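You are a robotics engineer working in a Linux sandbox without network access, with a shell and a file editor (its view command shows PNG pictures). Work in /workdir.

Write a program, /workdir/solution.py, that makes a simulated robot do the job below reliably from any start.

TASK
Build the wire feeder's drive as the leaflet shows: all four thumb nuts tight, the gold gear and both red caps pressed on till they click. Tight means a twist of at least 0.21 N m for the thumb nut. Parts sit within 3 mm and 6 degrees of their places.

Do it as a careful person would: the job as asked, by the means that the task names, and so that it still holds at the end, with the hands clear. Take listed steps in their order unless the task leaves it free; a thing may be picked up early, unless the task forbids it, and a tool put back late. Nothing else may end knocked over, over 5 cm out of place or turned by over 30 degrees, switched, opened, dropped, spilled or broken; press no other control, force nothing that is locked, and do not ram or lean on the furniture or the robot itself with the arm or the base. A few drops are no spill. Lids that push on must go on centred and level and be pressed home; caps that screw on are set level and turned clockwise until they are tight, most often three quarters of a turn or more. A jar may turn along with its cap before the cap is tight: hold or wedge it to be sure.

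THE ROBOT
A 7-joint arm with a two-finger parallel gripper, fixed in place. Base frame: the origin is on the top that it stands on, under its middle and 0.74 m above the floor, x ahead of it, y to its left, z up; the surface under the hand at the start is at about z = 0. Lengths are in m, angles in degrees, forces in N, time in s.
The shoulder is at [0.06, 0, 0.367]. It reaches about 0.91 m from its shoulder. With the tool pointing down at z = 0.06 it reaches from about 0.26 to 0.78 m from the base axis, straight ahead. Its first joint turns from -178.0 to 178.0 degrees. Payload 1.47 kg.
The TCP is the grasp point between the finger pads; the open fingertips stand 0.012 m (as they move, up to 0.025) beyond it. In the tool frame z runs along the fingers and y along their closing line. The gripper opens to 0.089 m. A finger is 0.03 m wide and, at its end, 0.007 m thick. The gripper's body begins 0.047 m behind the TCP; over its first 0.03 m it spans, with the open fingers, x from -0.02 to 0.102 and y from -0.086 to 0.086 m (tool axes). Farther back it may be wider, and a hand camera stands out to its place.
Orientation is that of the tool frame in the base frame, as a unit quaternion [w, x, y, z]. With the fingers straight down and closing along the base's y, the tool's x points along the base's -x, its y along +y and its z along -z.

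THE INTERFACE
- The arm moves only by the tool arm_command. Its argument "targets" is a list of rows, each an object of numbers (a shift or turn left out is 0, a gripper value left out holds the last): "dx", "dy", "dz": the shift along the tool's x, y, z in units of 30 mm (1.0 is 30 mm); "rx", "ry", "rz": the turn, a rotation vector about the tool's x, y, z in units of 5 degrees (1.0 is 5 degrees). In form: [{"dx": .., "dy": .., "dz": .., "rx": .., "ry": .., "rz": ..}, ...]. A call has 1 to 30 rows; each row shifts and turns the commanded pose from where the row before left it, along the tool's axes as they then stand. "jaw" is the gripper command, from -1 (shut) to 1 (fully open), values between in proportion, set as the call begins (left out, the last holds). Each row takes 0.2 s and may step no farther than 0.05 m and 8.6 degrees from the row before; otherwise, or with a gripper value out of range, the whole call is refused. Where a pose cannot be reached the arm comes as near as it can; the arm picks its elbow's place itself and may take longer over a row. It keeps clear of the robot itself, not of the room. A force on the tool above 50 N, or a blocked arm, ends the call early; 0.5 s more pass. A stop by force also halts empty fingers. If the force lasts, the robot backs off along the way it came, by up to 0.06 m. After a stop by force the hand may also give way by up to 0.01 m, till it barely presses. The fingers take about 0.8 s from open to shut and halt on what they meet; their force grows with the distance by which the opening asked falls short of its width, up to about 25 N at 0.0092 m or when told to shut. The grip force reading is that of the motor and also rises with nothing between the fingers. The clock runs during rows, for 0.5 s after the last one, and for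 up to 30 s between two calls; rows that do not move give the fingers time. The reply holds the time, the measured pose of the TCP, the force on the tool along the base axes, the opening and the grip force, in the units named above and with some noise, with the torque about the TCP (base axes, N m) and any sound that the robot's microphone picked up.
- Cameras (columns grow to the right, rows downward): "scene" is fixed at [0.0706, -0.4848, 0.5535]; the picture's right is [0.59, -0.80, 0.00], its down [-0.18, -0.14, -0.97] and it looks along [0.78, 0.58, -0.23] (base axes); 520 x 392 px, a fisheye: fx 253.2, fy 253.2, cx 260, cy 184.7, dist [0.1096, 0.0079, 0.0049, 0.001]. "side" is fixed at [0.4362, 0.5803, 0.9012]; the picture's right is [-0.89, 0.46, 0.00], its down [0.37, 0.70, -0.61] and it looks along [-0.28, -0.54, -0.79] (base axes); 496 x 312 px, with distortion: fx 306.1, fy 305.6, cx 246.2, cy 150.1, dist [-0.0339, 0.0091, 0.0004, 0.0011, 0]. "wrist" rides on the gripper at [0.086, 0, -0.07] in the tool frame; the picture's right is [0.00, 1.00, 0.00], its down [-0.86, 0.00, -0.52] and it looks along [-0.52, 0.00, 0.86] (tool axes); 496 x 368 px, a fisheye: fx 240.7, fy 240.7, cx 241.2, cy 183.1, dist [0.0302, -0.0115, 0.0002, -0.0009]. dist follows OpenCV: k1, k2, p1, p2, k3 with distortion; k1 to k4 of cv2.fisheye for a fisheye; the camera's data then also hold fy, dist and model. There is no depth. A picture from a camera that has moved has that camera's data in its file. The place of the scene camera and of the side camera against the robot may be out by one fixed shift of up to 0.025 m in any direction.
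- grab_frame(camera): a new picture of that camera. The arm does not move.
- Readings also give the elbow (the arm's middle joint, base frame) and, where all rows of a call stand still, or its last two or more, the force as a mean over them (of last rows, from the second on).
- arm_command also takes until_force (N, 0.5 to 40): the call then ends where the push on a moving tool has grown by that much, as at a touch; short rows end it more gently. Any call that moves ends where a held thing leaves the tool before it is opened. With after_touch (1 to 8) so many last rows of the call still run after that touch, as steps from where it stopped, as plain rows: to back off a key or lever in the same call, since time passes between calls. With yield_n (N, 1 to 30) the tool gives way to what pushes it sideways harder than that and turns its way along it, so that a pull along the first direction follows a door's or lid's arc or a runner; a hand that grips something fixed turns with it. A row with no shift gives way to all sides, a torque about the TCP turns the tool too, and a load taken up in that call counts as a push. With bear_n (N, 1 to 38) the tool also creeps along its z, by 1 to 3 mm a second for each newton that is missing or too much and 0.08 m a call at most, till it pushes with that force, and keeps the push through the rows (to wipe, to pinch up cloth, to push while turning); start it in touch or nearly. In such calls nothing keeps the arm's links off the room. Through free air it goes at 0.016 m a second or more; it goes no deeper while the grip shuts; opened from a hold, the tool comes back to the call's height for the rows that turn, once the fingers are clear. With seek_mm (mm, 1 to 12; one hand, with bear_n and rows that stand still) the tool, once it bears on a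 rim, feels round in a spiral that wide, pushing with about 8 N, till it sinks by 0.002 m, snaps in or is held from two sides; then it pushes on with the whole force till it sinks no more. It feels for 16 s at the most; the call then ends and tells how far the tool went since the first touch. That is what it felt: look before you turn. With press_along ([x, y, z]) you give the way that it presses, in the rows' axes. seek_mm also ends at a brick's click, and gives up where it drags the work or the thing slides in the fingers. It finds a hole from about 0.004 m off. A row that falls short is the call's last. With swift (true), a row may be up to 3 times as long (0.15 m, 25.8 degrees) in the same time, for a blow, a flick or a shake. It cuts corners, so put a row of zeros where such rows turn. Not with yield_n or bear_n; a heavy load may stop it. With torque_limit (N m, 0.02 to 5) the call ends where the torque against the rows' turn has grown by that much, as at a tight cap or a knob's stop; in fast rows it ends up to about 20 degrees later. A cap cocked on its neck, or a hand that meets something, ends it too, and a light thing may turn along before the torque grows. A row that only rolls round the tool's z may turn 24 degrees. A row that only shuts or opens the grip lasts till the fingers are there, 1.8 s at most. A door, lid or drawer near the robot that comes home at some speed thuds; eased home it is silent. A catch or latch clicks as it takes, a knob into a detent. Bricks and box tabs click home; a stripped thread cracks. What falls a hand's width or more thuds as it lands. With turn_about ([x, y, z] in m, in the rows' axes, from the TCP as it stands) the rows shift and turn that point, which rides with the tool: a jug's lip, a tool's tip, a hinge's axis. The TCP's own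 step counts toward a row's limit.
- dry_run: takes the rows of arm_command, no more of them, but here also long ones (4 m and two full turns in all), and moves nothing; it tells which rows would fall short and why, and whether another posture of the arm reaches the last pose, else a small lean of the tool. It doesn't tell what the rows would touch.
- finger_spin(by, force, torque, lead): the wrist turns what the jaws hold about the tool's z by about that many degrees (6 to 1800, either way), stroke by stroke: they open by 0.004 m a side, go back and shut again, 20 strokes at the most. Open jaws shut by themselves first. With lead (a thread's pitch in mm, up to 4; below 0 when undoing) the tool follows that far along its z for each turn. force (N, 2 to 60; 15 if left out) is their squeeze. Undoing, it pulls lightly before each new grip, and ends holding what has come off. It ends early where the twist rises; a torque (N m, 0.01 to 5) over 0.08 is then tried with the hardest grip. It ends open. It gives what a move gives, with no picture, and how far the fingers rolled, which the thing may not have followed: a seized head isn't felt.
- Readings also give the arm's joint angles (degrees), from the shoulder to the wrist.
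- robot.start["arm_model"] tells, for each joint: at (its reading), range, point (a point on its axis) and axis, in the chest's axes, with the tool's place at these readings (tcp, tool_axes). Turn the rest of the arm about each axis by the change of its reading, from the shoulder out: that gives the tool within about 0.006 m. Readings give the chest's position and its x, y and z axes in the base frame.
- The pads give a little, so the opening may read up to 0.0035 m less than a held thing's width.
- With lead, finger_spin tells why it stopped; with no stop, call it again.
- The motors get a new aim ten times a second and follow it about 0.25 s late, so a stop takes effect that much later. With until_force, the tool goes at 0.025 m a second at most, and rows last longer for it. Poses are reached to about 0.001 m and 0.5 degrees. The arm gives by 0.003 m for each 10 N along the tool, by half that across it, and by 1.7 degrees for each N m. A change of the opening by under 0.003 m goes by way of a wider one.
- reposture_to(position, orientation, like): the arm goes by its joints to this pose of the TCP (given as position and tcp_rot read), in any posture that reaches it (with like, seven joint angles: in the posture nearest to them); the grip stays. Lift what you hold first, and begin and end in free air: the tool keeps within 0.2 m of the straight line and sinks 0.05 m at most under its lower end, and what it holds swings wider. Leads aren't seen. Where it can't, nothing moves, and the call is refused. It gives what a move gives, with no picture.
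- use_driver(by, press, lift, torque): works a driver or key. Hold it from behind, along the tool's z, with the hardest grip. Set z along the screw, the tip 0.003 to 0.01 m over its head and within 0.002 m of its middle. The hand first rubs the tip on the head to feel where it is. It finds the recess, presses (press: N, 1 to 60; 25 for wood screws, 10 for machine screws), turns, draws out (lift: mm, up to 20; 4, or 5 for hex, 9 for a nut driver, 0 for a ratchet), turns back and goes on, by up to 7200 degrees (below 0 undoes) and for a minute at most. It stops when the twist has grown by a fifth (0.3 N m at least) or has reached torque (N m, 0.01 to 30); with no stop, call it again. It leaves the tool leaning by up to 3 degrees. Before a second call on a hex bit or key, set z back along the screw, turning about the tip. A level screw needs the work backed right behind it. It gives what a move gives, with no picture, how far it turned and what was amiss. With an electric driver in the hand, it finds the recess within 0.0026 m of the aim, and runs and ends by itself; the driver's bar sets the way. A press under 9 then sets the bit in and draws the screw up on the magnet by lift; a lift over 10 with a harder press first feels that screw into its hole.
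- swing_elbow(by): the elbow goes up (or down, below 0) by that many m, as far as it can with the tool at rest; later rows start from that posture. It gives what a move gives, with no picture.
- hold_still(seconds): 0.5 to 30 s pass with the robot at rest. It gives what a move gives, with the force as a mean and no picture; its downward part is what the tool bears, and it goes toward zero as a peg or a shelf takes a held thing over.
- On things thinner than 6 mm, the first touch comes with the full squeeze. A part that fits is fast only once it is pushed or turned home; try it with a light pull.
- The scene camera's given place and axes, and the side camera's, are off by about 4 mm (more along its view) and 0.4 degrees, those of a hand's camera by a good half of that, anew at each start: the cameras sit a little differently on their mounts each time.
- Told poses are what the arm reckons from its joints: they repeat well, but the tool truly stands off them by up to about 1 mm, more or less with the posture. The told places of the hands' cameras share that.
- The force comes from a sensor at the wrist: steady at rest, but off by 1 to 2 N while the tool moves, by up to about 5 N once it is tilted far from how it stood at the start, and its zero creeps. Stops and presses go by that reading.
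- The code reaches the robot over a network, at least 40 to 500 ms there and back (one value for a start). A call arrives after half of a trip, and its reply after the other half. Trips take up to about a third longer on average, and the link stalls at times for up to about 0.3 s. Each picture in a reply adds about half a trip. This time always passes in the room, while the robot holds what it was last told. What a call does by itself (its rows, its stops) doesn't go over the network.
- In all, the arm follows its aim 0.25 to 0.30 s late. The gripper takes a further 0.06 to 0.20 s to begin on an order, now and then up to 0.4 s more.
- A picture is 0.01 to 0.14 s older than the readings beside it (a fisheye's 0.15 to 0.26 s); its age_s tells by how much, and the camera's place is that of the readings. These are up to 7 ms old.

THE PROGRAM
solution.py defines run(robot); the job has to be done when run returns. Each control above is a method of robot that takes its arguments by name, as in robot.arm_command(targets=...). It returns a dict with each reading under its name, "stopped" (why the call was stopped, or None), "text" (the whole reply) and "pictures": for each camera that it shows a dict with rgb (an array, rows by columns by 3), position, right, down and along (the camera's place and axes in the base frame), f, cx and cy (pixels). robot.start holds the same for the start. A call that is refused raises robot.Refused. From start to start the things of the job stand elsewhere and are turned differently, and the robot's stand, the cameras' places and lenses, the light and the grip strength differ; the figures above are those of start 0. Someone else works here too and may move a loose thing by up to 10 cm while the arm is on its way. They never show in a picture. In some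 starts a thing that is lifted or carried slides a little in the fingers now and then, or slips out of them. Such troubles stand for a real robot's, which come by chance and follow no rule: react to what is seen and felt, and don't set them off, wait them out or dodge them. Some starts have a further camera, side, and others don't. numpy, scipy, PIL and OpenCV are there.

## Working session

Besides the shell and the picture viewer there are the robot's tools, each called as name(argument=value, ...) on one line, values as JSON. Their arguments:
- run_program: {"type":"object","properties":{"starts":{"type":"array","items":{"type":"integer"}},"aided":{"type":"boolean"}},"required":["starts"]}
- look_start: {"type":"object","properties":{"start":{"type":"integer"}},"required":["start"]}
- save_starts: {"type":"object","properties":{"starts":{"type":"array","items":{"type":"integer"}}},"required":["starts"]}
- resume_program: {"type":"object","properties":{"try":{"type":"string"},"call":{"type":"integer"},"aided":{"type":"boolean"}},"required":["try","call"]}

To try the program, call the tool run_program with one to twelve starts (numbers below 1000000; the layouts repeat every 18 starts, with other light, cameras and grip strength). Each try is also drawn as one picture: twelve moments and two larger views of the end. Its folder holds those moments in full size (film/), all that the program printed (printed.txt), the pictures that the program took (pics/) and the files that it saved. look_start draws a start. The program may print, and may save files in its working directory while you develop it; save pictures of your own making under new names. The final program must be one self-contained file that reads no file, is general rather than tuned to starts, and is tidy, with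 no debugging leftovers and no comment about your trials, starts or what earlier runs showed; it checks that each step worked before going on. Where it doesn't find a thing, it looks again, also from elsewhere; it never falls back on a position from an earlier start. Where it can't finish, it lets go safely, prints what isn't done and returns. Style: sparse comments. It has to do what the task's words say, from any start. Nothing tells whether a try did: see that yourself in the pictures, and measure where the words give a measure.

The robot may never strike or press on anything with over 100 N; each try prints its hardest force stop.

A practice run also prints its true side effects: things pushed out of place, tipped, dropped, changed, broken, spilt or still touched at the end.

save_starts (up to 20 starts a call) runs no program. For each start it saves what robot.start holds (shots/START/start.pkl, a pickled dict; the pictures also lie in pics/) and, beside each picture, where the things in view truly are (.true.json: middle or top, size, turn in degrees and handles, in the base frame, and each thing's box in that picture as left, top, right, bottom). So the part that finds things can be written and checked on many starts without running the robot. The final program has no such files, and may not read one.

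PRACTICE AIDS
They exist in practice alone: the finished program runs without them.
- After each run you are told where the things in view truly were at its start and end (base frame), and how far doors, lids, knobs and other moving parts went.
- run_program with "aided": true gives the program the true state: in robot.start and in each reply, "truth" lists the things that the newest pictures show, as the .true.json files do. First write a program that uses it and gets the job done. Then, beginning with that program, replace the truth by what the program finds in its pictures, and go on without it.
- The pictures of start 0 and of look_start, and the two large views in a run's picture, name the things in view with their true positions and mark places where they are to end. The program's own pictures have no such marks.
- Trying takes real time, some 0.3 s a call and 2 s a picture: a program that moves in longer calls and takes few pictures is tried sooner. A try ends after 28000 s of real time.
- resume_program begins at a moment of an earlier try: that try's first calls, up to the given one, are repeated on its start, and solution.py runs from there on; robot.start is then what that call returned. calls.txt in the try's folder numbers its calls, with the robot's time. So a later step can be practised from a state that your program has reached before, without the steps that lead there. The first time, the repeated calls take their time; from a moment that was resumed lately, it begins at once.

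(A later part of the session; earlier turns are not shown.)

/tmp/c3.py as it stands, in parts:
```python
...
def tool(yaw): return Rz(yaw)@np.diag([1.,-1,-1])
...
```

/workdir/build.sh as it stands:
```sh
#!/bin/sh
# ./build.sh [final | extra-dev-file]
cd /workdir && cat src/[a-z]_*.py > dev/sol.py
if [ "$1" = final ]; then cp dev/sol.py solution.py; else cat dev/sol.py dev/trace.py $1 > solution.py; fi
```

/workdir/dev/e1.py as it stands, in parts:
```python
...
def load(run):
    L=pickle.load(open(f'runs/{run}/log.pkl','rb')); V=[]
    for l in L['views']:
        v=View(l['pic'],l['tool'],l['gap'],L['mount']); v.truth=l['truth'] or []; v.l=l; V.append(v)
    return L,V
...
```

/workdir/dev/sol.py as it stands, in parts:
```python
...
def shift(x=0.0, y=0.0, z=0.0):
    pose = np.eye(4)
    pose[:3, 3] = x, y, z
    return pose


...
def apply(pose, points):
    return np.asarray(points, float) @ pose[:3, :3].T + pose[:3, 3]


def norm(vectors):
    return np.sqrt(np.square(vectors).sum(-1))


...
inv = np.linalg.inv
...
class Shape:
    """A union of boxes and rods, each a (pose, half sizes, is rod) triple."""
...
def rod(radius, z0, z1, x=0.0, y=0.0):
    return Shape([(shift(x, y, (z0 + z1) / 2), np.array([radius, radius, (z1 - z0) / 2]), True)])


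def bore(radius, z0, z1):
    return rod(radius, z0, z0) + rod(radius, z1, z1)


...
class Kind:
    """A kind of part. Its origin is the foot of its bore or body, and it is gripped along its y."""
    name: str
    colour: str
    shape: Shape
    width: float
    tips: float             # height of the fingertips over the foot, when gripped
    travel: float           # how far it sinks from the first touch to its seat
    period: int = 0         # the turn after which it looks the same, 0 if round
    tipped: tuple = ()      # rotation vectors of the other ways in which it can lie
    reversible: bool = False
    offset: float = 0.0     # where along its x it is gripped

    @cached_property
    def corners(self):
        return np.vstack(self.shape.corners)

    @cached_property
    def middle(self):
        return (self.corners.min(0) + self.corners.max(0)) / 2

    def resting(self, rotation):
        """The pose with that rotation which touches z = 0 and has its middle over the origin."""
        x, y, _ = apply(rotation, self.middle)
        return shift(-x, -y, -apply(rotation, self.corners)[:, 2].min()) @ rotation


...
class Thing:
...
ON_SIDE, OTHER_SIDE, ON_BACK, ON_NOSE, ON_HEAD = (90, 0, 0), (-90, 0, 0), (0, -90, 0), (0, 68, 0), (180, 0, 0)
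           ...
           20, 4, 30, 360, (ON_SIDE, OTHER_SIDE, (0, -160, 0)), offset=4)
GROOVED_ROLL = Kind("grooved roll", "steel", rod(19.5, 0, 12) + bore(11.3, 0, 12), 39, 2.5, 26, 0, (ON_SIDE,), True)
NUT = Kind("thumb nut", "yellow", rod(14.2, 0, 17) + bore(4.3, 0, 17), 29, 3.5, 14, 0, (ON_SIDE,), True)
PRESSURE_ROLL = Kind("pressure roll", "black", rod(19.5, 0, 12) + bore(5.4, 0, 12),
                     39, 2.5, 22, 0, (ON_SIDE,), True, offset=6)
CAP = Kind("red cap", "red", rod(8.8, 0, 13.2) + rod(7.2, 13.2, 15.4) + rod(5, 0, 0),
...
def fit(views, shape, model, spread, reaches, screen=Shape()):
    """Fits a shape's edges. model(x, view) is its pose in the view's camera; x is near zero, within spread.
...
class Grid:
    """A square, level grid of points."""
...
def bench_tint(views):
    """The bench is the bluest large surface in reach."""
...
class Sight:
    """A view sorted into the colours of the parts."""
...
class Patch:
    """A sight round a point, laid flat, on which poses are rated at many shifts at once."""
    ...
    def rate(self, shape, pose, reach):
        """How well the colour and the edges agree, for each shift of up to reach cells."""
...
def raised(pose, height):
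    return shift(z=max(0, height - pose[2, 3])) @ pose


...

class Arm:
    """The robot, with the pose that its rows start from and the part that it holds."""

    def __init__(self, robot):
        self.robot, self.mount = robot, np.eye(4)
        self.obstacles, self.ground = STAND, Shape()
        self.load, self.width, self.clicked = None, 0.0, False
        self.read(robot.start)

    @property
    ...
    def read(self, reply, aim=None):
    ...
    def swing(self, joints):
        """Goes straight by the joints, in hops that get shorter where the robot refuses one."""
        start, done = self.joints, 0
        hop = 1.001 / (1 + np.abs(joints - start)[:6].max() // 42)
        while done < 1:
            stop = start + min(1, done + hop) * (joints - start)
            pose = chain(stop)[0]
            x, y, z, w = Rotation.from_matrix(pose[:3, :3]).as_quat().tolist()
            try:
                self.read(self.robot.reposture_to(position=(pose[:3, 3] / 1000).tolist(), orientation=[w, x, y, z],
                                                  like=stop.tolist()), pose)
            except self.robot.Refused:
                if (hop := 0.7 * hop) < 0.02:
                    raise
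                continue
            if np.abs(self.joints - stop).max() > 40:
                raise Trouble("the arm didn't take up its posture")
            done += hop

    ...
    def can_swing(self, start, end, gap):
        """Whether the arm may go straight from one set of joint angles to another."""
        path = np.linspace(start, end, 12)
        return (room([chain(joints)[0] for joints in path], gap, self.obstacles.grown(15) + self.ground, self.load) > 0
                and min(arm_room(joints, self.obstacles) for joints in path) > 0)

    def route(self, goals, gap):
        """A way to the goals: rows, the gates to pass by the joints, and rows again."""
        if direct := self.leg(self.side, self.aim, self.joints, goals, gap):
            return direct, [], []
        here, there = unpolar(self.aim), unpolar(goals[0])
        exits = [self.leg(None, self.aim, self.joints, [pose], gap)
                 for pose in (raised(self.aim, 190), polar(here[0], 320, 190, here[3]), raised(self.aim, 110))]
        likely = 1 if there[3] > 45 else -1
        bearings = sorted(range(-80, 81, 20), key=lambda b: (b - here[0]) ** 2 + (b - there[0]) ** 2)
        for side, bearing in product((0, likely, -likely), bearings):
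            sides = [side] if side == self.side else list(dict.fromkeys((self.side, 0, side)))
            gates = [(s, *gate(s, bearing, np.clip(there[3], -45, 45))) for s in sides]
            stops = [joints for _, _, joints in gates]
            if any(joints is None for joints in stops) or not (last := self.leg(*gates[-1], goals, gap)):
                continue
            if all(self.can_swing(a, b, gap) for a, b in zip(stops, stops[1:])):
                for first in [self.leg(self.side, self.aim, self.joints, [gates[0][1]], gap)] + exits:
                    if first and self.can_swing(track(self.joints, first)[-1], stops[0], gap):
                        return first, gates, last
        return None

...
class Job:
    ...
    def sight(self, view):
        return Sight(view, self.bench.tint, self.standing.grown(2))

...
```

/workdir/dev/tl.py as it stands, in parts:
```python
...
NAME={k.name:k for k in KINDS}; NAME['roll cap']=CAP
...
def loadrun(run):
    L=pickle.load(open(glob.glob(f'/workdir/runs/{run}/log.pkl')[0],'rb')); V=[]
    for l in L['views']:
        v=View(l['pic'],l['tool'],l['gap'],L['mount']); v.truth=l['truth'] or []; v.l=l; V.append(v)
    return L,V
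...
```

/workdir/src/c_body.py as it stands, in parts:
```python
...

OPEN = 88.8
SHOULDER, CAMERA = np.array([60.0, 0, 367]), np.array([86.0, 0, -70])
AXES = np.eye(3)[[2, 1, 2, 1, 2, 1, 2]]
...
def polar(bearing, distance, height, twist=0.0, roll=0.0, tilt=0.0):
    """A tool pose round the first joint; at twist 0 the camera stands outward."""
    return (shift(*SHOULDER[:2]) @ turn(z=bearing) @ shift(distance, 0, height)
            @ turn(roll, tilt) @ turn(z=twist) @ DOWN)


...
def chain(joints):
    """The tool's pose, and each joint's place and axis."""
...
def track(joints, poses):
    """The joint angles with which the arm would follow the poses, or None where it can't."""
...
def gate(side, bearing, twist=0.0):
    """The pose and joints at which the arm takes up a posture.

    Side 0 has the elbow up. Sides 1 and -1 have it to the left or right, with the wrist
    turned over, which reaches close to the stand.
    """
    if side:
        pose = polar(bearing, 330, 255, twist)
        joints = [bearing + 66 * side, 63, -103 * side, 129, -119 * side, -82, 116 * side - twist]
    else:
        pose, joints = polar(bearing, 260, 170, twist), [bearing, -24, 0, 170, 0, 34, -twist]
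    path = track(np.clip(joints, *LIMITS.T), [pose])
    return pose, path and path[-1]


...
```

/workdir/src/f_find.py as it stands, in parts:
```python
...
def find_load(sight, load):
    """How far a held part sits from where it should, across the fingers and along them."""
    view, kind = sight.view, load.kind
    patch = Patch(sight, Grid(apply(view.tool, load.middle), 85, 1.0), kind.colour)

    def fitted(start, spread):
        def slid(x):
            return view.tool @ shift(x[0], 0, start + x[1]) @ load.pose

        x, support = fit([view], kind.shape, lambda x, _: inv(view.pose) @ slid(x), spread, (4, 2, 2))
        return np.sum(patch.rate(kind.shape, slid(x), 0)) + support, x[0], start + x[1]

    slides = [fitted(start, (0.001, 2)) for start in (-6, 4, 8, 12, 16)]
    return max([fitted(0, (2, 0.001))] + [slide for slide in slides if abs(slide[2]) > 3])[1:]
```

View /workdir/pics/a.png

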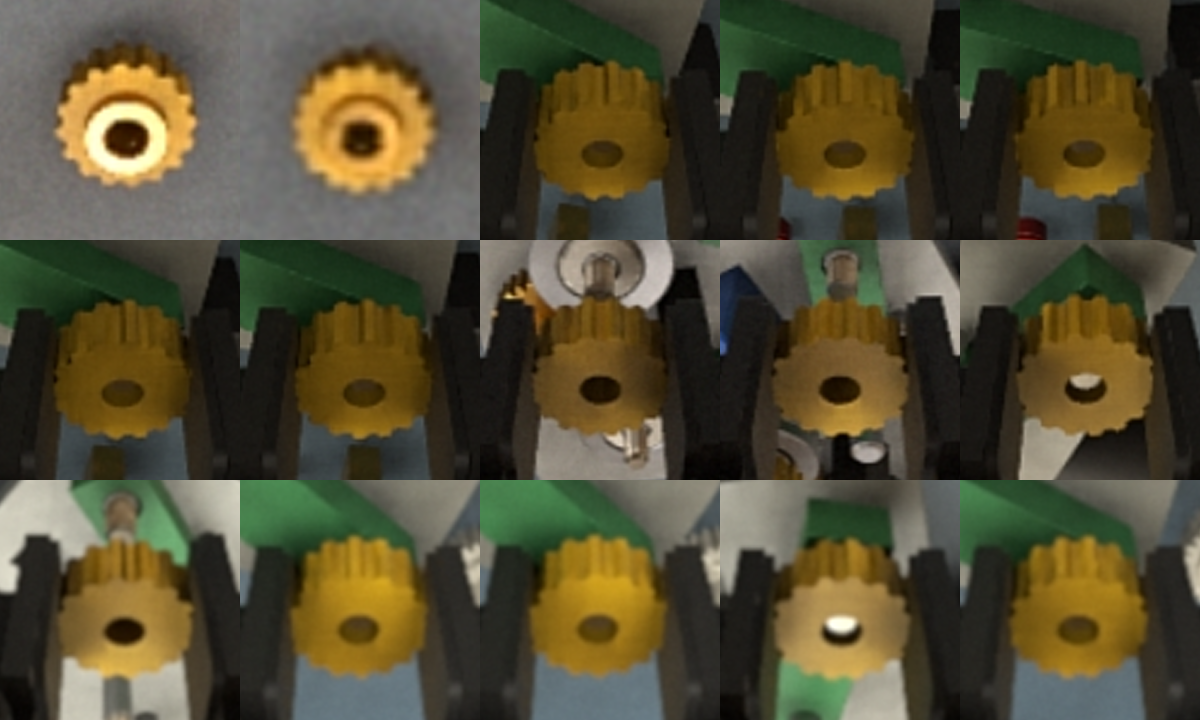

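```bash
cd /workdir && grep -n reversible src/*.py; python3 - <<'EOF'
p='src/b_parts.py'; s=open(p).read()
s=s.replace("    reversible: bool = False\n","")
s=s.replace("39, 2.5, 26, 0, (ON_SIDE,), True)","39, 2.5, 26, 0, (ON_SIDE,))")
s=s.replace('''NUT = Kind("thumb nut", "yellow", rod(14.2, 0, 17) + bore(4.3, 0, 17), 29, 3.5, 14, 0, (ON_SIDE,), True)''',
'''NUT = Kind("thumb nut", "yellow", rod(14.2, 4.5, 17) + rod(8.5, 0, 4.5) + bore(4.3, 0, 17),
           29, 3.5, 14, 0, (ON_SIDE, ON_HEAD))''')
s=s.replace("(ON_SIDE,), True, offset=6)","(ON_SIDE,), offset=6)")
open(p,'w').write(s)
p='src/c_body.py'; s=open(p).read()
s=s.replace("OPEN = 88.8\n","OPEN, ALOFT = 88.8, 205\n")
s=s.replace("polar(bearing, 260, 170, twist), [bearing, -24, 0, 170, 0, 34, -twist]","polar(bearing, 270, ALOFT, twist), [bearing, -26, 0, 165, 0, 41, -twist]")
open(p,'w').write(s)
p='src/g_arm.py'; s=open(p).read()
s=s.replace('''class Arm:
''','''def between(start, end, share):
    """Joint angles on the way from one posture to another, with the tool kept aloft."""
    joints = start + min(1, share) * (end - start)
    return (track(joints, [raised(chain(joints)[0], ALOFT)]) or [joints])[-1]


class Arm:
''')
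s=s.replace("stop = start + min(1, done + hop) * (joints - start)","stop = between(start, joints, done + hop)")
s=s.replace("path = np.linspace(start, end, 12)","path = [start] + [between(start, end, share) for share in np.linspace(0.1, 1, 10)]")
s=s.replace("(raised(self.aim, 190), polar(here[0], 320, 190, here[3]), raised(self.aim, 110))","(raised(self.aim, ALOFT), polar(here[0], 320, ALOFT, here[3]), raised(self.aim, 140))")
s=s.replace('"""Goes straight by the joints,','"""Goes by the joints,').replace("may go straight from one","may go from one")
open(p,'w').write(s)
EOF
./build.sh; OPENBLAS_NUM_THREADS=1 timeout 200 python3 dev/mock.py | grep -v slanted | cut -c1-160
cat > dev/r4.py <<'EOF'
from tl import *
import sol
def scores(sight, load):
    view, kind = sight.view, load.kind
    patch = Patch(sight, Grid(apply(view.tool, load.middle), 85, 1.0), kind.colour)
    def fitted(start, spread):
        def slid(x): return view.tool @ shift(x[0], 0, start + x[1]) @ load.pose
        x, support = fit([view], kind.shape, lambda x, _: inv(view.pose) @ slid(x), spread, (4, 2, 2))
        return np.sum(patch.rate(kind.shape, slid(x), 0)) + support, x[0], start + x[1], support
    slides = [fitted(start, (0.7, 2)) for start in (-6, 0, 4, 8, 12, 16)]
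    return fitted(0, (2, 0.7)), max([s for s in slides if abs(s[2]) > 3])
for run in ('015_start2','015_start6','016_start2','016_start6','019_start19','019_start21'):
    L,V=loadrun(run); tint=bench_tint(V[:9]); print(run)
    for v in V:
        if v.l['load']:
            n,p=v.l['load']; k=NAME[n]; s=Sight(v,tint,Shape()); out=[]
            t=min((t for t in v.truth if NAME.get(t['name']) is k),key=lambda t:norm(1000*np.array(t['centre'])-v.tool[:3,3]),default=None)
            e=apply(inv(v.tool),1000*np.array(t['centre']))-apply(p,k.middle) if t else np.zeros(3)
            for d in (0,5,9):
                a,b=scores(s,Thing(k,shift(z=-d)@p)); out.append('%d: %+.2f x%+.1f z%+.1f | z%+.1f'%(d,b[0]-a[0],a[1],a[2],b[2]))
            print('%-14s'%n,'%+.1f %+.1f'%(e[0],e[2]) if norm(e)<20 else '    -    ','   '.join(out))
EOF
OPENBLAS_NUM_THREADS=1 timeout 250 python3 dev/r4.py
```

```text
src/b_parts.py:16:    reversible: bool = False
layout 0 sim 369 cpu 5 repostures 19 strokes [220, 210, 330, 360]
layout 1 sim 425 cpu 4 repostures 35 strokes [360, 330, 360, 320]
layout 2 sim 403 cpu 4 repostures 28 strokes [370, 350, 360, 330]
layout 3 sim 480 cpu 5 repostures 48 strokes [210, 130, 340, 220]
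layout 4 sim 444 cpu 4 repostures 39 strokes [370, 230, 330, 330]
layout 5 sim 411 cpu 9 repostures 23 strokes [370, 360, 380, 350]
   reposture sink 43 dev 100 [-63.  41. 125. 160. -26.  75.  43.] [ 12. -38.  53. 162.  16.  77.  -3.]
layout 6 sim 364 cpu 7 repostures 13 strokes [350, 340, 380, 360]
layout 7 sim 444 cpu 4 repostures 40 strokes [290, 220, 340]
   (none known) thumb nut
layout 8 sim 419 cpu 4 repostures 29 strokes [240, 200, 290, 310]
   reposture sink 41 dev 99 [  41.   42. -125.  160.   26.   76.   19.] [-32. -38. -53. 162. -16.  78.  66.]
layout 9 sim 432 cpu 4 repostures 37 strokes [260, 220, 330, 330]
layout 10 sim 435 cpu 5 repostures 32 strokes [320, 290, 300, 340]
layout 11 sim 429 cpu 4 repostures 31 strokes [290, 330, 350, 340]
layout 12 sim 341 cpu 3 repostures 15 strokes [350, 340, 380, 360]
layout 13 sim 430 cpu 5 repostures 31 strokes [280, 300, 360, 330]
   reposture sink 37 dev 42 [-76.  32.  81. 130. -41.  53. -10.] [-39. -10.  42. 146.  -9.  56.   7.]
layout 14 sim 396 cpu 4 repostures 28 strokes [220, 180, 210, 180]
layout 15 sim 407 cpu 8 repostures 18 strokes [350, 300, 370, 380]
   reposture sink 37 dev 96 [-39.  43. 123. 160. -27.  78. -15.] [ 32. -38.  54. 162.  15.  78. -63.]
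layout 16 sim 473 cpu 5 repostures 45 strokes [290, 320, 350, 320]
layout 17 sim 502 cpu 6 repostures 48 strokes [320, 230, 330, 330]Traceback (most recent call last):
  File "/workdir/dev/r4.py", line 13, in <module>
    L,V=loadrun(run); tint=bench_tint(V[:9]); print(run)
                           ~~~~~~~~~~^^^^^^^
  File "/workdir/dev/sol.py", line 599, in bench_tint
    tints = np.vstack([view.tint[view.unblocked(STAND) > 0][::20] for view in views])
    return _nx.concatenate(arrs, 0, dtype=dtype, casting=casting)
           ~~~~~~~~~~~~~~~^^^^^^^^^^^^^^^^^^^^^^^^^^^^^^^^^^^^^^^
ValueError: need at least one array to concatenate
```

```bash
cd /workdir && sed -i "s/('015_start2','015_start6',/(/" dev/r4.py && OPENBLAS_NUM_THREADS=1 timeout 250 python3 dev/r4.py
```

```text
016_start2
outlet guide   -1.1 +0.2 0: -0.26 x-0.8 z+0.3 | z-5.3   5: +0.20 x+0.3 z-0.2 | z+5.2   9: +0.49 x-1.9 z-0.1 | z+9.2
middle guide   +0.8 -0.3 0: -0.17 x+0.1 z+0.2 | z+13.8   5: +0.39 x-0.7 z+0.0 | z+6.7   9: +0.53 x-2.7 z+0.0 | z+10.7
inlet guide    +0.9 -0.5 0: -0.20 x-0.3 z-0.1 | z+16.4   5: +0.46 x-2.4 z-0.2 | z+5.6   9: +0.51 x-2.0 z-0.1 | z+9.6
drive gear     -0.4 +0.1 0: -0.78 x+0.0 z-0.2 | z+4.1   5: +0.74 x+1.8 z-0.3 | z+4.6   9: +1.12 x-0.6 z+0.1 | z+8.6
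roll gear      -1.7 +0.1 0: -0.55 x-0.7 z+0.2 | z-5.8   5: +0.45 x-0.8 z+0.1 | z+5.0   9: +0.67 x+0.4 z-0.1 | z+9.0
016_start6
outlet guide   +0.2 -0.1 0: -0.38 x-0.9 z+0.3 | z+4.0   5: +0.31 x+0.4 z-0.1 | z+4.1   9: +0.64 x-1.0 z+0.1 | z+8.1
middle guide   -0.8 +0.0 0: -0.32 x-1.7 z-0.3 | z-4.7   5: +0.19 x+1.5 z-0.3 | z+3.1   9: +0.63 x-0.5 z+0.1 | z+7.1
inlet guide    +0.1 -0.3 0: -0.28 x-0.9 z+0.4 | z+14.0   5: +0.20 x+1.6 z+0.3 | z+4.9   9: +0.50 x-2.1 z-0.4 | z+8.9
drive gear     +0.1 +0.7 0: -0.37 x+0.1 z+0.3 | z+3.5   5: +0.92 x+0.1 z+0.4 | z+5.7   9: +1.05 x+0.2 z+0.0 | z+9.7
roll gear      +0.5 -0.3 0: -0.41 x-0.9 z+0.6 | z+4.6   5: +0.53 x-0.2 z+0.0 | z+4.9   9: +0.42 x-1.5 z-0.1 | z+8.9
roll gear      +0.8 -0.1 0: -0.44 x-0.4 z+0.4 | z+5.6   5: +0.57 x+0.0 z+0.1 | z+5.2   9: +0.55 x-1.0 z-0.1 | z+9.2
pressure arm   -0.7 +0.1 0: -0.26 x-2.2 z+0.2 | z+8.4   5: +0.06 x+2.3 z-0.4 | z+4.3   9: +0.34 x-0.1 z-0.2 | z+8.3
pressure arm   +1.3 +0.1 0: -0.50 x+0.8 z+1.0 | z+5.2   5: +0.64 x-0.4 z+0.8 | z+6.7   9: +0.80 x+0.7 z+0.5 | z+10.4
grooved roll   +0.1 +0.8 0: -0.66 x+0.2 z+0.5 | z+11.3   5: +0.97 x+0.4 z+0.1 | z+5.8   9: +1.00 x-1.5 z+0.2 | z+9.8
grooved roll   +1.2 -0.1 0: -0.91 x-0.0 z+0.2 | z-6.5   5: +0.80 x-0.0 z-0.5 | z+5.3   9: +1.05 x+0.3 z+0.3 | z+9.5
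thumb nut      +1.2 +0.1 0: -0.97 x+0.5 z+0.4 | z+16.2   5: +1.34 x-1.8 z+0.0 | z+6.2   9: +1.32 x-1.4 z+0.2 | z+9.7
thumb nut          -     0: -1.05 x-1.1 z-0.1 | z+10.8   5: +0.26 x+2.1 z+0.4 | z+3.8   9: +1.16 x-0.8 z-0.1 | z+7.8
thumb nut      +0.2 -0.0 0: -0.83 x-0.8 z+0.4 | z+4.8   5: +0.86 x-0.1 z+0.9 | z+5.3   9: +1.29 x-1.5 z+0.2 | z+9.0
thumb nut          -     0: -1.15 x-0.6 z-0.0 | z+11.5   5: +0.66 x+1.6 z+0.5 | z+5.0   9: +1.30 x-1.7 z-0.0 | z+9.0
pressure roll  +0.9 -0.2 0: -0.85 x+0.6 z+0.5 | z-5.0   5: +0.79 x+0.7 z-0.1 | z+6.2   9: +1.05 x-1.9 z+0.2 | z+10.2
pressure roll  -0.0 -0.4 0: -0.75 x+0.0 z-0.2 | z-5.3   5: +0.72 x+0.8 z-0.2 | z+4.6   9: +1.04 x-2.4 z-0.2 | z+9.0
red cap        +1.8 +0.1 0: -0.43 x+0.1 z+0.1 | z+3.3   5: +0.61 x+0.6 z+0.3 | z+5.7   9: +1.04 x+0.5 z+0.1 | z+9.7
red cap        +0.2 +0.0 0: -0.47 x-1.1 z+0.2 | z+3.1   5: +0.53 x+0.2 z+0.3 | z+4.4   9: +0.72 x+0.6 z+0.2 | z+8.4
019_start19
pressure arm   +1.0 +0.5 0: -0.04 x+1.2 z+0.9 | z+7.3   5: +0.39 x-1.6 z-0.2 | z+8.1   9: +0.59 x-0.6 z+0.3 | z+10.6
pressure arm   +1.6 +0.0 0: +0.01 x+1.2 z+1.1 | z+4.7   5: +0.52 x-0.2 z-0.3 | z+6.8   9: +0.73 x-0.6 z+0.1 | z+10.5
pressure arm   +1.3 +0.5 0: -0.13 x+0.9 z+1.4 | z+3.8   5: +0.71 x+0.1 z-0.3 | z+6.9   9: +0.97 x-0.9 z+0.4 | z+10.8
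pressure arm   +1.3 +0.3 0: -0.01 x+1.0 z+0.9 | z+8.4   5: +0.45 x-1.0 z+0.1 | z+13.3   9: +0.63 x-0.7 z-0.8 | z+10.1
thumb nut      +0.0 -0.1 0: -1.03 x-0.9 z-0.2 | z-5.1   5: +0.38 x+2.5 z+0.4 | z+4.0   9: +1.35 x-0.5 z-0.2 | z+8.0
019_start21
pressure arm   -0.2 +0.5 0: -0.44 x-0.7 z+0.4 | z+5.3   5: +0.53 x-1.1 z+0.2 | z+5.6   9: +1.06 x-1.0 z+1.0 | z+9.6
thumb nut          -     0: -0.92 x+0.5 z-0.2 | z+9.1   5: +0.97 x+0.7 z-0.0 | z+4.8   9: +1.23 x-0.6 z+0.2 | z+8.8
```

```bash
cd /workdir && python3 - <<'EOF'
p='src/f_find.py'; s=open(p).read()
s=s.replace('''    slides = [fitted(start, (0.001, 2)) for start in (-6, 4, 8, 12, 16)]
    return max([fitted(0, (2, 0.001))] + [slide for slide in slides if abs(slide[2]) > 3])[1:]
''','''    slides = [fitted(start, (0.7, 2)) for start in (-6, 4, 8, 12, 16)]
    return max([fitted(0, (2, 0.3))] + [(score - 0.15, x, z) for score, x, z in slides if abs(z) > 3])[1:]
''')
open(p,'w').write(s)
EOF
./build.sh
```

```text
(no output)
```

run_program(starts=[54,57,58,62,63,68,59,69], aided=true)

```text
start 54: the program ran to its end; ended at 410 s after 313 calls; force stops 0; side effects: none; picture: runs/020_start54/film.png
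truly, at the start (base frame, m): inlet guide middle [0.357, -0.084, 0.02], turned -138.0 degrees; middle guide middle [0.067, 0.405, 0.02], turned -7.0 degrees; outlet guide middle [0.272, -0.227, 0.02], turned -57.0 degrees; roll gear middle [0.316, 0.267, 0.014], turned 176.0 degrees; grooved roll middle [0.326, 0.182, 0.006], turned 101.0 degrees; pressure arm middle [0.397, 0.245, 0.019], turned -121.0 degrees; pressure roll middle [0.386, 0.099, 0.006], turned 180.0 degrees; roll gear middle [0.298, -0.155, 0.014], turned 121.0 degrees; grooved roll middle [0.116, -0.352, 0.006], turned 38.0 degrees; pressure arm middle [0.173, 0.183, 0.019], turned -142.0 degrees; pressure roll middle [0.28, -0.326, 0.006], turned 127.0 degrees; drive gear middle [0.23, 0.327, 0.012], turned 43.0 degrees; roll cap middle [0.246, 0.405, 0.008], turned -13.0 degrees; thumb nut middle [0.334, 0.353, 0.009], turned 176.0 degrees; thumb nut middle [0.056, 0.298, 0.009], turned 131.0 degrees; roll cap middle [0.172, -0.365, 0.008], turned -9.0 degrees
truly, at the end (base frame, m): inlet guide middle [0.357, -0.084, 0.02], turned -138.0 degrees; middle guide middle [0.067, 0.405, 0.02], turned -7.0 degrees; outlet guide middle [0.401, -0.158, 0.02], turned -115.0 degrees; roll gear middle [0.316, 0.267, 0.014], turned 176.0 degrees; grooved roll middle [0.326, 0.182, 0.006], turned 101.0 degrees; pressure arm middle [0.397, 0.245, 0.019], turned -121.0 degrees; pressure roll middle [0.386, 0.099, 0.006], turned 180.0 degrees; roll gear middle [0.298, -0.155, 0.014], turned 121.0 degrees; grooved roll middle [0.116, -0.352, 0.006], turned 38.0 degrees; pressure arm middle [0.173, 0.183, 0.019], turned -142.0 degrees; pressure roll middle [0.28, -0.326, 0.006], turned 127.0 degrees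; drive gear middle [0.23, 0.327, 0.012], turned 43.0 degrees; roll cap middle [0.246, 0.405, 0.008], turned -13.0 degrees; thumb nut middle [0.334, 0.353, 0.009], turned 176.0 degrees; thumb nut middle [0.056, 0.298, 0.009], turned 131.0 degrees; roll cap middle [0.172, -0.365, 0.008], turned -9.0 degrees
Trying again: it found no way there; nothing moved.
Trying again: it found no way there; nothing moved.
Trying again: it found no way there; nothing moved.
Trying again: it found no way there; nothing moved.
Trying again: it found no way there; nothing moved.
Trying again: it found no way there; nothing moved.
Trying again: it found no way there; nothing moved.
Trying again: it found no way there; nothing moved.
Trying again: it found no way there; nothing moved.
Trying again: it found no way there; nothing moved.
Not fitted: outlet guide, middle guide, inlet guide, drive gear, roll gear, roll gear, pressure arm, pressure arm, grooved roll, grooved roll, thumb nut, thumb nut, thumb nut, thumb nut, pressure roll, pressure roll, red cap, red cap.
sim 410 s, real 383 s, 313 calls

start 57: the program ran to its end; ended at 599 s after 416 calls; force stops 0; side effects: none; picture: runs/020_start57/film.png
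truly, at the start (base frame, m): inlet guide middle [0.349, 0.18, 0.02], turned 171.0 degrees; middle guide middle [0.394, 0.078, 0.02], turned 140.0 degrees; outlet guide middle [0.45, -0.01, 0.02], turned -50.0 degrees; roll gear middle [0.315, 0.232, 0.014], turned 22.0 degrees; grooved roll middle [0.374, 0.348, 0.006], turned 123.0 degrees; pressure arm middle [0.469, 0.162, 0.019], turned 139.0 degrees; pressure roll middle [0.465, 0.411, 0.006], turned 170.0 degrees; roll gear middle [0.209, -0.296, 0.014], turned 151.0 degrees; grooved roll middle [0.076, -0.3, 0.006], turned 144.0 degrees; pressure arm middle [-0.005, -0.203, 0.019], turned 34.0 degrees; pressure roll middle [0.169, -0.196, 0.006], turned 48.0 degrees; drive gear middle [0.506, 0.067, 0.012], turned -4.0 degrees; roll cap middle [0.431, -0.046, 0.008], turned 140.0 degrees; thumb nut middle [0.487, 0.332, 0.009], turned 28.0 degrees; thumb nut middle [0.545, 0.233, 0.009], turned 99.0 degrees; roll cap middle [0.353, -0.085, 0.008], turned -73.0 degrees
truly, at the end (base frame, m): inlet guide middle [0.349, 0.18, 0.02], turned 171.0 degrees; middle guide middle [0.394, 0.078, 0.02], turned 140.0 degrees; outlet guide middle [0.298, -0.391, 0.007], turned 102.0 degrees; roll gear middle [0.315, 0.232, 0.014], turned 22.0 degrees; grooved roll middle [0.374, 0.348, 0.006], turned 123.0 degrees; pressure arm middle [0.469, 0.162, 0.019], turned 139.0 degrees; pressure roll middle [0.465, 0.411, 0.006], turned 170.0 degrees; roll gear middle [0.209, -0.296, 0.014], turned 151.0 degrees; grooved roll middle [0.076, -0.3, 0.006], turned 144.0 degrees; pressure arm middle [-0.005, -0.203, 0.019], turned 34.0 degrees; pressure roll middle [0.169, -0.196, 0.006], turned 48.0 degrees; drive gear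 middle [0.506, 0.067, 0.012], turned -4.0 degrees; roll cap middle [0.431, -0.046, 0.008], turned 140.0 degrees; thumb nut middle [0.487, 0.332, 0.009], turned 28.0 degrees; thumb nut middle [0.545, 0.233, 0.009], turned 99.0 degrees; roll cap middle [0.353, -0.085, 0.008], turned -73.0 degrees
Trying again: it found no way there; nothing moved.
Trying again: it found no way there; nothing moved.
Trying again: it found no way there; nothing moved.
Trying again: it found no way there; nothing moved.
Trying again: it found no way there; nothing moved.
Trying again: the outlet guide slipped out of the fingers.
Trying again: the fingers didn't get the outlet guide.
Trying again: the arm fell short of its aim.
Trying again: the arm fell short of its aim.
Trying again: the fingers didn't get the outlet guide.
Not fitted: outlet guide, middle guide, inlet guide, drive gear, roll gear, roll gear, pressure arm, pressure arm, grooved roll, grooved roll, thumb nut, thumb nut, thumb nut, thumb nut, pressure roll, pressure roll, red cap, red cap.
sim 599 s, real 470 s, 416 calls

start 58: the program ran to its end; ended at 1189 s after 782 calls; force stops 0; side effects: none; picture: runs/020_start58/film.png
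truly, at the start (base frame, m): inlet guide middle [0.212, 0.253, 0.02], turned -104.0 degrees; middle guide middle [0.258, 0.582, 0.02], turned 152.0 degrees; outlet guide middle [0.284, -0.141, 0.02], turned -102.0 degrees; roll gear middle [0.367, 0.182, 0.014], turned 109.0 degrees; grooved roll middle [0.155, 0.465, 0.006], turned -9.0 degrees; pressure arm middle [0.135, 0.317, 0.019], turned -115.0 degrees; pressure roll middle [0.394, 0.253, 0.006], turned -100.0 degrees; roll gear middle [0.429, -0.01, 0.014], turned -133.0 degrees; grooved roll middle [0.166, -0.202, 0.006], turned -135.0 degrees; pressure arm middle [0.401, -0.101, 0.019], turned -157.0 degrees; pressure roll middle [0.408, -0.321, 0.006], turned 119.0 degrees; drive gear middle [0.083, 0.503, 0.012], turned -123.0 degrees; roll cap middle [0.34, 0.397, 0.008], turned -12.0 degrees; thumb nut middle [0.312, 0.454, 0.009], turned -132.0 degrees; thumb nut middle [0.403, 0.345, 0.009], turned -23.0 degrees; roll cap middle [0.088, -0.276, 0.008], turned 5.0 degrees
truly, at the end (base frame, m): inlet guide middle [0.212, 0.253, 0.02], turned -104.0 degrees; middle guide middle [0.258, 0.582, 0.02], turned 152.0 degrees; outlet guide middle [0.561, -0.127, 0.007], turned -175.0 degrees; roll gear middle [0.367, 0.182, 0.014], turned 109.0 degrees; grooved roll middle [0.155, 0.465, 0.006], turned -9.0 degrees; pressure arm middle [0.135, 0.317, 0.019], turned -115.0 degrees; pressure roll middle [0.394, 0.253, 0.006], turned -100.0 degrees; roll gear middle [0.429, -0.01, 0.014], turned -133.0 degrees; grooved roll middle [0.166, -0.202, 0.006], turned -135.0 degrees; pressure arm middle [0.401, -0.101, 0.019], turned -157.0 degrees; pressure roll middle [0.408, -0.321, 0.006], turned 119.0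 degrees; drive gear middle [0.083, 0.503, 0.012], turned -123.0 degrees; thumb nut middle [0.312, 0.454, 0.009], turned -132.0 degrees; thumb nut middle [0.403, 0.345, 0.009], turned -23.0 degrees; roll cap middle [0.088, -0.276, 0.008], turned 5.0 degrees; thumb nut middle [0.478, -0.119, 0.009], turned -118.0 degrees
Trying again: it found no way there; nothing moved.
Trying again: it found no way there; nothing moved.
Trying again: the outlet guide slipped out of the fingers.
Trying again: the arm fell short of its aim.
Trying again: the fingers didn't get the outlet guide.
Trying again: the fingers didn't get the outlet guide.
Trying again: the fingers didn't get the outlet guide.
Trying again: the fingers didn't get the outlet guide.
Trying again: the fingers didn't get the outlet guide.
Not fitted: outlet guide, middle guide, inlet guide, drive gear, roll gear, roll gear, pressure arm, pressure arm, grooved roll, grooved roll, thumb nut, thumb nut, thumb nut, thumb nut, pressure roll, pressure roll, red cap, red cap.
sim 1189 s, real 886 s, 782 calls

start 62: the program ran to its end; ended at 414 s after 282 calls; force stops 0; side effects: none; picture: runs/020_start62/film.png
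truly, at the start (base frame, m): inlet guide middle [0.487, -0.083, 0.02], turned -38.0 degrees; middle guide middle [0.404, -0.083, 0.02], turned -25.0 degrees; outlet guide middle [0.01, -0.427, 0.02], turned -143.0 degrees; roll gear middle [0.514, 0.179, 0.014], turned 134.0 degrees; grooved roll middle [0.416, 0.235, 0.006], turned 15.0 degrees; pressure arm middle [0.398, 0.019, 0.019], turned 82.0 degrees; pressure roll middle [0.386, 0.123, 0.006], turned 33.0 degrees; roll gear middle [0.155, -0.254, 0.014], turned -163.0 degrees; grooved roll middle [0.158, -0.49, 0.006], turned -171.0 degrees; pressure arm middle [0.16, -0.173, 0.019], turned -51.0 degrees; pressure roll middle [0.289, -0.222, 0.006], turned 10.0 degrees; drive gear middle [0.418, -0.16, 0.012], turned 165.0 degrees; roll cap middle [0.195, 0.164, 0.008], turned 97.0 degrees; thumb nut middle [0.474, 0.115, 0.009], turned -85.0 degrees; thumb nut middle [0.533, 0.08, 0.009], turned -2.0 degrees; roll cap middle [0.272, -0.339, 0.008], turned 160.0 degrees
truly, at the end (base frame, m): inlet guide middle [0.487, -0.083, 0.02], turned -38.0 degrees; middle guide middle [0.404, -0.083, 0.02], turned -25.0 degrees; outlet guide middle [-0.101, -0.341, 0.007], turned 33.0 degrees; roll gear middle [0.514, 0.179, 0.014], turned 134.0 degrees; grooved roll middle [0.416, 0.235, 0.006], turned 15.0 degrees; pressure arm middle [0.398, 0.019, 0.019], turned 82.0 degrees; pressure roll middle [0.386, 0.123, 0.006], turned 33.0 degrees; roll gear middle [0.155, -0.254, 0.014], turned -163.0 degrees; grooved roll middle [0.158, -0.49, 0.006], turned -171.0 degrees; pressure arm middle [0.16, -0.173, 0.019], turned -51.0 degrees; pressure roll middle [0.289, -0.222, 0.006], turned 10.0 degrees; drive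 gear middle [0.418, -0.16, 0.012], turned 165.0 degrees; roll cap middle [0.195, 0.164, 0.008], turned 97.0 degrees; thumb nut middle [0.474, 0.115, 0.009], turned -85.0 degrees; thumb nut middle [0.533, 0.08, 0.009], turned -2.0 degrees; roll cap middle [0.272, -0.339, 0.008], turned 160.0 degrees
Trying again: it found no way there; nothing moved.
Trying again: it found no way there; nothing moved.
Trying again: it found no way there; nothing moved.
Trying again: it found no way there; nothing moved.
Trying again: it found no way there; nothing moved.
Trying again: it found no way there; nothing moved.
Trying again: it found no way there; nothing moved.
Trying again: it found no way there; nothing moved.
Trying again: it found no way there; nothing moved.
Trying again: the outlet guide slipped out of the fingers.
Not fitted: outlet guide, middle guide, inlet guide, drive gear, roll gear, roll gear, pressure arm, pressure arm, grooved roll, grooved roll, thumb nut, thumb nut, thumb nut, thumb nut, pressure roll, pressure roll, red cap, red cap.
sim 413 s, real 337 s, 282 calls

start 63: the program ran to its end; ended at 785 s after 592 calls; force stops 1, the hardest at 53 N; side effects: none; picture: runs/020_start63/film.png
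truly, at the start (base frame, m): inlet guide middle [0.37, 0.004, 0.02], turned -50.0 degrees; middle guide middle [0.334, -0.029, 0.02], turned -117.0 degrees; outlet guide middle [0.104, -0.587, 0.02], turned 145.0 degrees; roll gear middle [0.442, -0.079, 0.014], turned -68.0 degrees; grooved roll middle [0.563, 0.18, 0.006], turned 41.0 degrees; pressure arm middle [0.262, 0.144, 0.019], turned -16.0 degrees; pressure roll middle [0.376, -0.236, 0.006], turned -145.0 degrees; roll gear middle [0.016, -0.429, 0.014], turned -50.0 degrees; grooved roll middle [0.079, -0.284, 0.006], turned 50.0 degrees; pressure arm middle [0.103, -0.371, 0.019], turned 43.0 degrees; pressure roll middle [0.322, -0.285, 0.006], turned -146.0 degrees; drive gear middle [0.503, 0.085, 0.012], turned 124.0 degrees; roll cap middle [0.358, -0.168, 0.008], turned 97.0 degrees; thumb nut middle [0.558, 0.059, 0.009], turned -46.0 degrees; thumb nut middle [0.387, 0.066, 0.009], turned -73.0 degrees; roll cap middle [-0.128, -0.492, 0.008], turned -122.0 degrees
truly, at the end (base frame, m): inlet guide middle [0.279, -0.085, 0.058], turned -135.0 degrees; middle guide middle [0.229, -0.136, 0.058], turned -135.0 degrees; outlet guide middle [0.178, -0.187, 0.058], turned -135.0 degrees; roll gear middle [0.238, -0.098, 0.06], turned -77.0 degrees; grooved roll middle [0.52, -0.059, 0.006], turned 105.0 degrees; pressure arm middle [0.207, -0.2, 0.065], turned 67.0 degrees; pressure roll middle [0.376, -0.236, 0.006], turned -145.0 degrees; roll gear middle [0.19, -0.147, 0.06], turned 5.0 degrees; grooved roll middle [0.237, -0.098, 0.068], turned 163.0 degrees; pressure arm middle [0.292, -0.116, 0.065], turned -156.0 degrees; pressure roll middle [0.322, -0.285, 0.006], turned -146.0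 degrees; drive gear middle [0.199, -0.107, 0.058], turned 79.0 degrees; roll cap middle [0.358, -0.168, 0.008], turned 97.0 degrees; thumb nut middle [0.558, 0.059, 0.009], turned -46.0 degrees; thumb nut middle [0.387, 0.066, 0.009], turned -73.0 degrees; roll cap middle [-0.128, -0.492, 0.008], turned -122.0 degrees
Trying again: it found no way there; nothing moved.
Trying again: the pressure arm didn't go home.
Trying again: it found no way there; nothing moved.
Trying again: it found no way there; nothing moved.
Trying again: it found no way there; nothing moved.
Trying again: it found no way there; nothing moved.
Trying again: it found no way there; nothing moved.
Trying again: it found no way there; nothing moved.
Trying again: it found no way there; nothing moved.
Trying again: it found no way there; nothing moved.
Trying again: it found no way there; nothing moved.
Trying again: it found no way there; nothing moved.
Trying again: it found no way there; nothing moved.
Trying again: it found no way there; nothing moved.
Trying again: it found no way there; nothing moved.
Not fitted: grooved roll, thumb nut, thumb nut, thumb nut, thumb nut, pressure roll, pressure roll, red cap, red cap.
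sim 785 s, real 685 s, 592 calls

start 68: the program ran to its end; ended at 404 s after 303 calls; force stops 0; side effects: none; picture: runs/020_start68/film.png
truly, at the start (base frame, m): inlet guide middle [0.429, 0.0, 0.02], turned 103.0 degrees; middle guide middle [0.503, 0.024, 0.02], turned -20.0 degrees; outlet guide middle [0.205, -0.282, 0.02], turned 88.0 degrees; roll gear middle [0.381, 0.044, 0.014], turned -137.0 degrees; grooved roll middle [0.496, 0.133, 0.006], turned -153.0 degrees; pressure arm middle [0.534, 0.233, 0.019], turned 125.0 degrees; pressure roll middle [0.188, 0.143, 0.006], turned -54.0 degrees; roll gear middle [0.079, -0.358, 0.014], turned -130.0 degrees; grooved roll middle [0.257, -0.464, 0.006], turned 138.0 degrees; pressure arm middle [0.398, -0.113, 0.019], turned 105.0 degrees; pressure roll middle [-0.011, -0.291, 0.006], turned 144.0 degrees; drive gear middle [0.338, -0.301, 0.012], turned -133.0 degrees; roll cap middle [0.393, -0.241, 0.008], turned 22.0 degrees; thumb nut middle [0.472, -0.094, 0.009], turned -76.0 degrees; thumb nut middle [0.472, 0.067, 0.009], turned -54.0 degrees; roll cap middle [0.036, -0.452, 0.008], turned -21.0 degrees
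truly, at the end (base frame, m): inlet guide middle [0.429, 0.0, 0.02], turned 103.0 degrees; middle guide middle [0.503, 0.024, 0.02], turned -20.0 degrees; outlet guide middle [0.181, -0.402, 0.02], turned 107.0 degrees; roll gear middle [0.381, 0.044, 0.014], turned -137.0 degrees; grooved roll middle [0.496, 0.133, 0.006], turned -153.0 degrees; pressure arm middle [0.534, 0.233, 0.019], turned 125.0 degrees; pressure roll middle [0.188, 0.143, 0.006], turned -54.0 degrees; roll gear middle [0.079, -0.358, 0.014], turned -130.0 degrees; grooved roll middle [0.257, -0.464, 0.006], turned 138.0 degrees; pressure arm middle [0.398, -0.113, 0.019], turned 105.0 degrees; pressure roll middle [-0.011, -0.291, 0.006], turned 144.0 degrees; drive gear middle [0.338, -0.301, 0.012], turned -133.0 degrees; roll cap middle [0.393, -0.241, 0.008], turned 22.0 degrees; thumb nut middle [0.472, -0.094, 0.009], turned -76.0 degrees; thumb nut middle [0.472, 0.067, 0.009], turned -54.0 degrees; roll cap middle [0.036, -0.452, 0.008], turned -21.0 degrees
Trying again: it found no way there; nothing moved.
Trying again: it found no way there; nothing moved.
Trying again: it found no way there; nothing moved.
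Trying again: it found no way there; nothing moved.
Trying again: it found no way there; nothing moved.
Trying again: it found no way there; nothing moved.
Trying again: it found no way there; nothing moved.
Trying again: it found no way there; nothing moved.
Trying again: it found no way there; nothing moved.
Trying again: it found no way there; nothing moved.
Not fitted: outlet guide, middle guide, inlet guide, drive gear, roll gear, roll gear, pressure arm, pressure arm, grooved roll, grooved roll, thumb nut, thumb nut, thumb nut, thumb nut, pressure roll, pressure roll, red cap, red cap.
sim 404 s, real 349 s, 303 calls

start 59: the program ran to its end; ended at 279 s after 170 calls; force stops 0; side effects: none; picture: runs/020_start59/film.png
truly, at the start (base frame, m): inlet guide middle [-0.013, 0.65, 0.02], turned 115.0 degrees; middle guide middle [0.363, 0.505, 0.02], turned -160.0 degrees; outlet guide middle [0.364, 0.31, 0.02], turned 59.0 degrees; roll gear middle [0.093, 0.458, 0.014], turned 91.0 degrees; grooved roll middle [0.205, 0.668, 0.006], turned 66.0 degrees; pressure arm middle [0.403, 0.675, 0.019], turned -1.0 degrees; pressure roll middle [0.201, 0.741, 0.006], turned -97.0 degrees; roll gear middle [0.203, 0.094, 0.014], turned 46.0 degrees; grooved roll middle [0.243, -0.029, 0.006], turned 57.0 degrees; pressure arm middle [0.237, 0.252, 0.019], turned -122.0 degrees; pressure roll middle [0.34, 0.189, 0.006], turned -84.0 degrees; drive gear middle [0.422, 0.322, 0.012], turned 48.0 degrees; roll cap middle [0.177, 0.562, 0.008], turned -8.0 degrees; thumb nut middle [0.368, 0.56, 0.009], turned -85.0 degrees; thumb nut middle [0.315, 0.756, 0.009], turned 32.0 degrees; roll cap middle [0.475, 0.138, 0.008], turned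 -113.0 degrees
truly, at the end (base frame, m): inlet guide middle [0.258, 0.487, 0.058], turned -90.0 degrees; middle guide middle [0.258, 0.415, 0.058], turned -90.0 degrees; outlet guide middle [0.258, 0.343, 0.058], turned -90.0 degrees; roll gear middle [0.238, 0.449, 0.06], turned 71.0 degrees; grooved roll middle [0.205, 0.668, 0.006], turned 66.0 degrees; pressure arm middle [0.403, 0.675, 0.019], turned -1.0 degrees; pressure roll middle [0.201, 0.741, 0.006], turned -97.0 degrees; roll gear middle [0.203, 0.094, 0.014], turned 46.0 degrees; grooved roll middle [0.243, -0.029, 0.006], turned 57.0 degrees; pressure arm middle [0.237, 0.252, 0.019], turned -122.0 degrees; pressure roll middle [0.34, 0.189, 0.006], turned -84.0 degrees; drive gear middle [0.216, 0.415, 0.058], turned 78.0 degrees; roll cap middle [0.177, 0.562, 0.008], turned -8.0 degrees; thumb nut middle [0.368, 0.56, 0.009], turned -85.0 degrees; thumb nut middle [0.315, 0.756, 0.009], turned 32.0 degrees; roll cap middle [0.475, 0.138, 0.008], turned -113.0 degrees
Trying again: the arm fell short of its aim.
Trying again: the arm fell short of its aim.
Trying again: the arm fell short of its aim.
Trying again: the arm fell short of its aim.
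Trying again: the arm fell short of its aim.
Trying again: the arm fell short of its aim.
Trying again: the arm fell short of its aim.
Trying again: the arm fell short of its aim.
Trying again: the arm fell short of its aim.
Trying again: the arm fell short of its aim.
Not fitted: roll gear, pressure arm, pressure arm, grooved roll, grooved roll, thumb nut, thumb nut, thumb nut, thumb nut, pressure roll, pressure roll, red cap, red cap.
sim 279 s, real 258 s, 170 calls

start 69: the program ran to its end; ended at 1064 s after 457 calls; force stops 0; side effects: none; picture: runs/020_start69/film.png
truly, at the start (base frame, m): inlet guide middle [0.105, 0.338, 0.02], turned -89.0 degrees; middle guide middle [0.184, 0.107, 0.02], turned 39.0 degrees; outlet guide middle [0.478, 0.363, 0.02], turned -39.0 degrees; roll gear middle [0.057, 0.273, 0.014], turned -149.0 degrees; grooved roll middle [0.358, 0.105, 0.006], turned -127.0 degrees; pressure arm middle [0.161, 0.215, 0.019], turned 119.0 degrees; pressure roll middle [0.286, 0.421, 0.006], turned -87.0 degrees; roll gear middle [0.409, 0.43, 0.014], turned 35.0 degrees; grooved roll middle [0.69, 0.241, 0.006], turned 21.0 degrees; pressure arm middle [0.715, 0.414, 0.019], turned -44.0 degrees; pressure roll middle [0.645, 0.316, 0.006], turned 120.0 degrees; drive gear middle [0.211, 0.314, 0.012], turned 92.0 degrees; roll cap middle [0.234, 0.365, 0.008], turned -124.0 degrees; thumb nut middle [0.263, 0.14, 0.009], turned -173.0 degrees; thumb nut middle [0.232, 0.242, 0.009], turned 27.0 degrees; roll cap middle [0.635, 0.374, 0.008], turned 100.0 degrees
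truly, at the end (base frame, m): inlet guide middle [0.313, 0.258, 0.058], turned 0.0 degrees; middle guide middle [0.385, 0.258, 0.058], turned 180.0 degrees; outlet guide middle [0.457, 0.258, 0.058], turned 0.0 degrees; roll gear middle [0.419, 0.238, 0.06], turned 150.0 degrees; grooved roll middle [0.351, 0.238, 0.068], turned -87.0 degrees; pressure arm middle [0.325, 0.288, 0.065], turned -22.0 degrees; pressure roll middle [0.419, 0.279, 0.068], turned -7.0 degrees; roll gear middle [0.351, 0.238, 0.06], turned -13.0 degrees; grooved roll middle [0.419, 0.238, 0.068], turned 125.0 degrees; pressure arm middle [0.445, 0.289, 0.065], turned -159.0 degrees; pressure roll middle [0.351, 0.278, 0.068], turned 164.0 degrees; drive gear middle [0.385, 0.216, 0.058], turned 63.0 degrees; roll cap middle [0.351, 0.278, 0.082], turned -135.0 degrees; thumb nut middle [0.419, 0.238, 0.083], turned -109.0 degrees; thumb nut middle [0.351, 0.238, 0.083], turned 155.0 degrees; roll cap middle [0.419, 0.279, 0.082], turned 119.0 degrees
Trying again: the middle guide isn't where it was.
Trying again: the drive gear isn't where it was.
Trying again: the pressure roll slipped out of the fingers.
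Trying again: the pressure roll slipped out of the fingers.
Trying again: the pressure roll slipped out of the fingers.
The drive is built.
sim 1063 s, real 920 s, 457 calls
```

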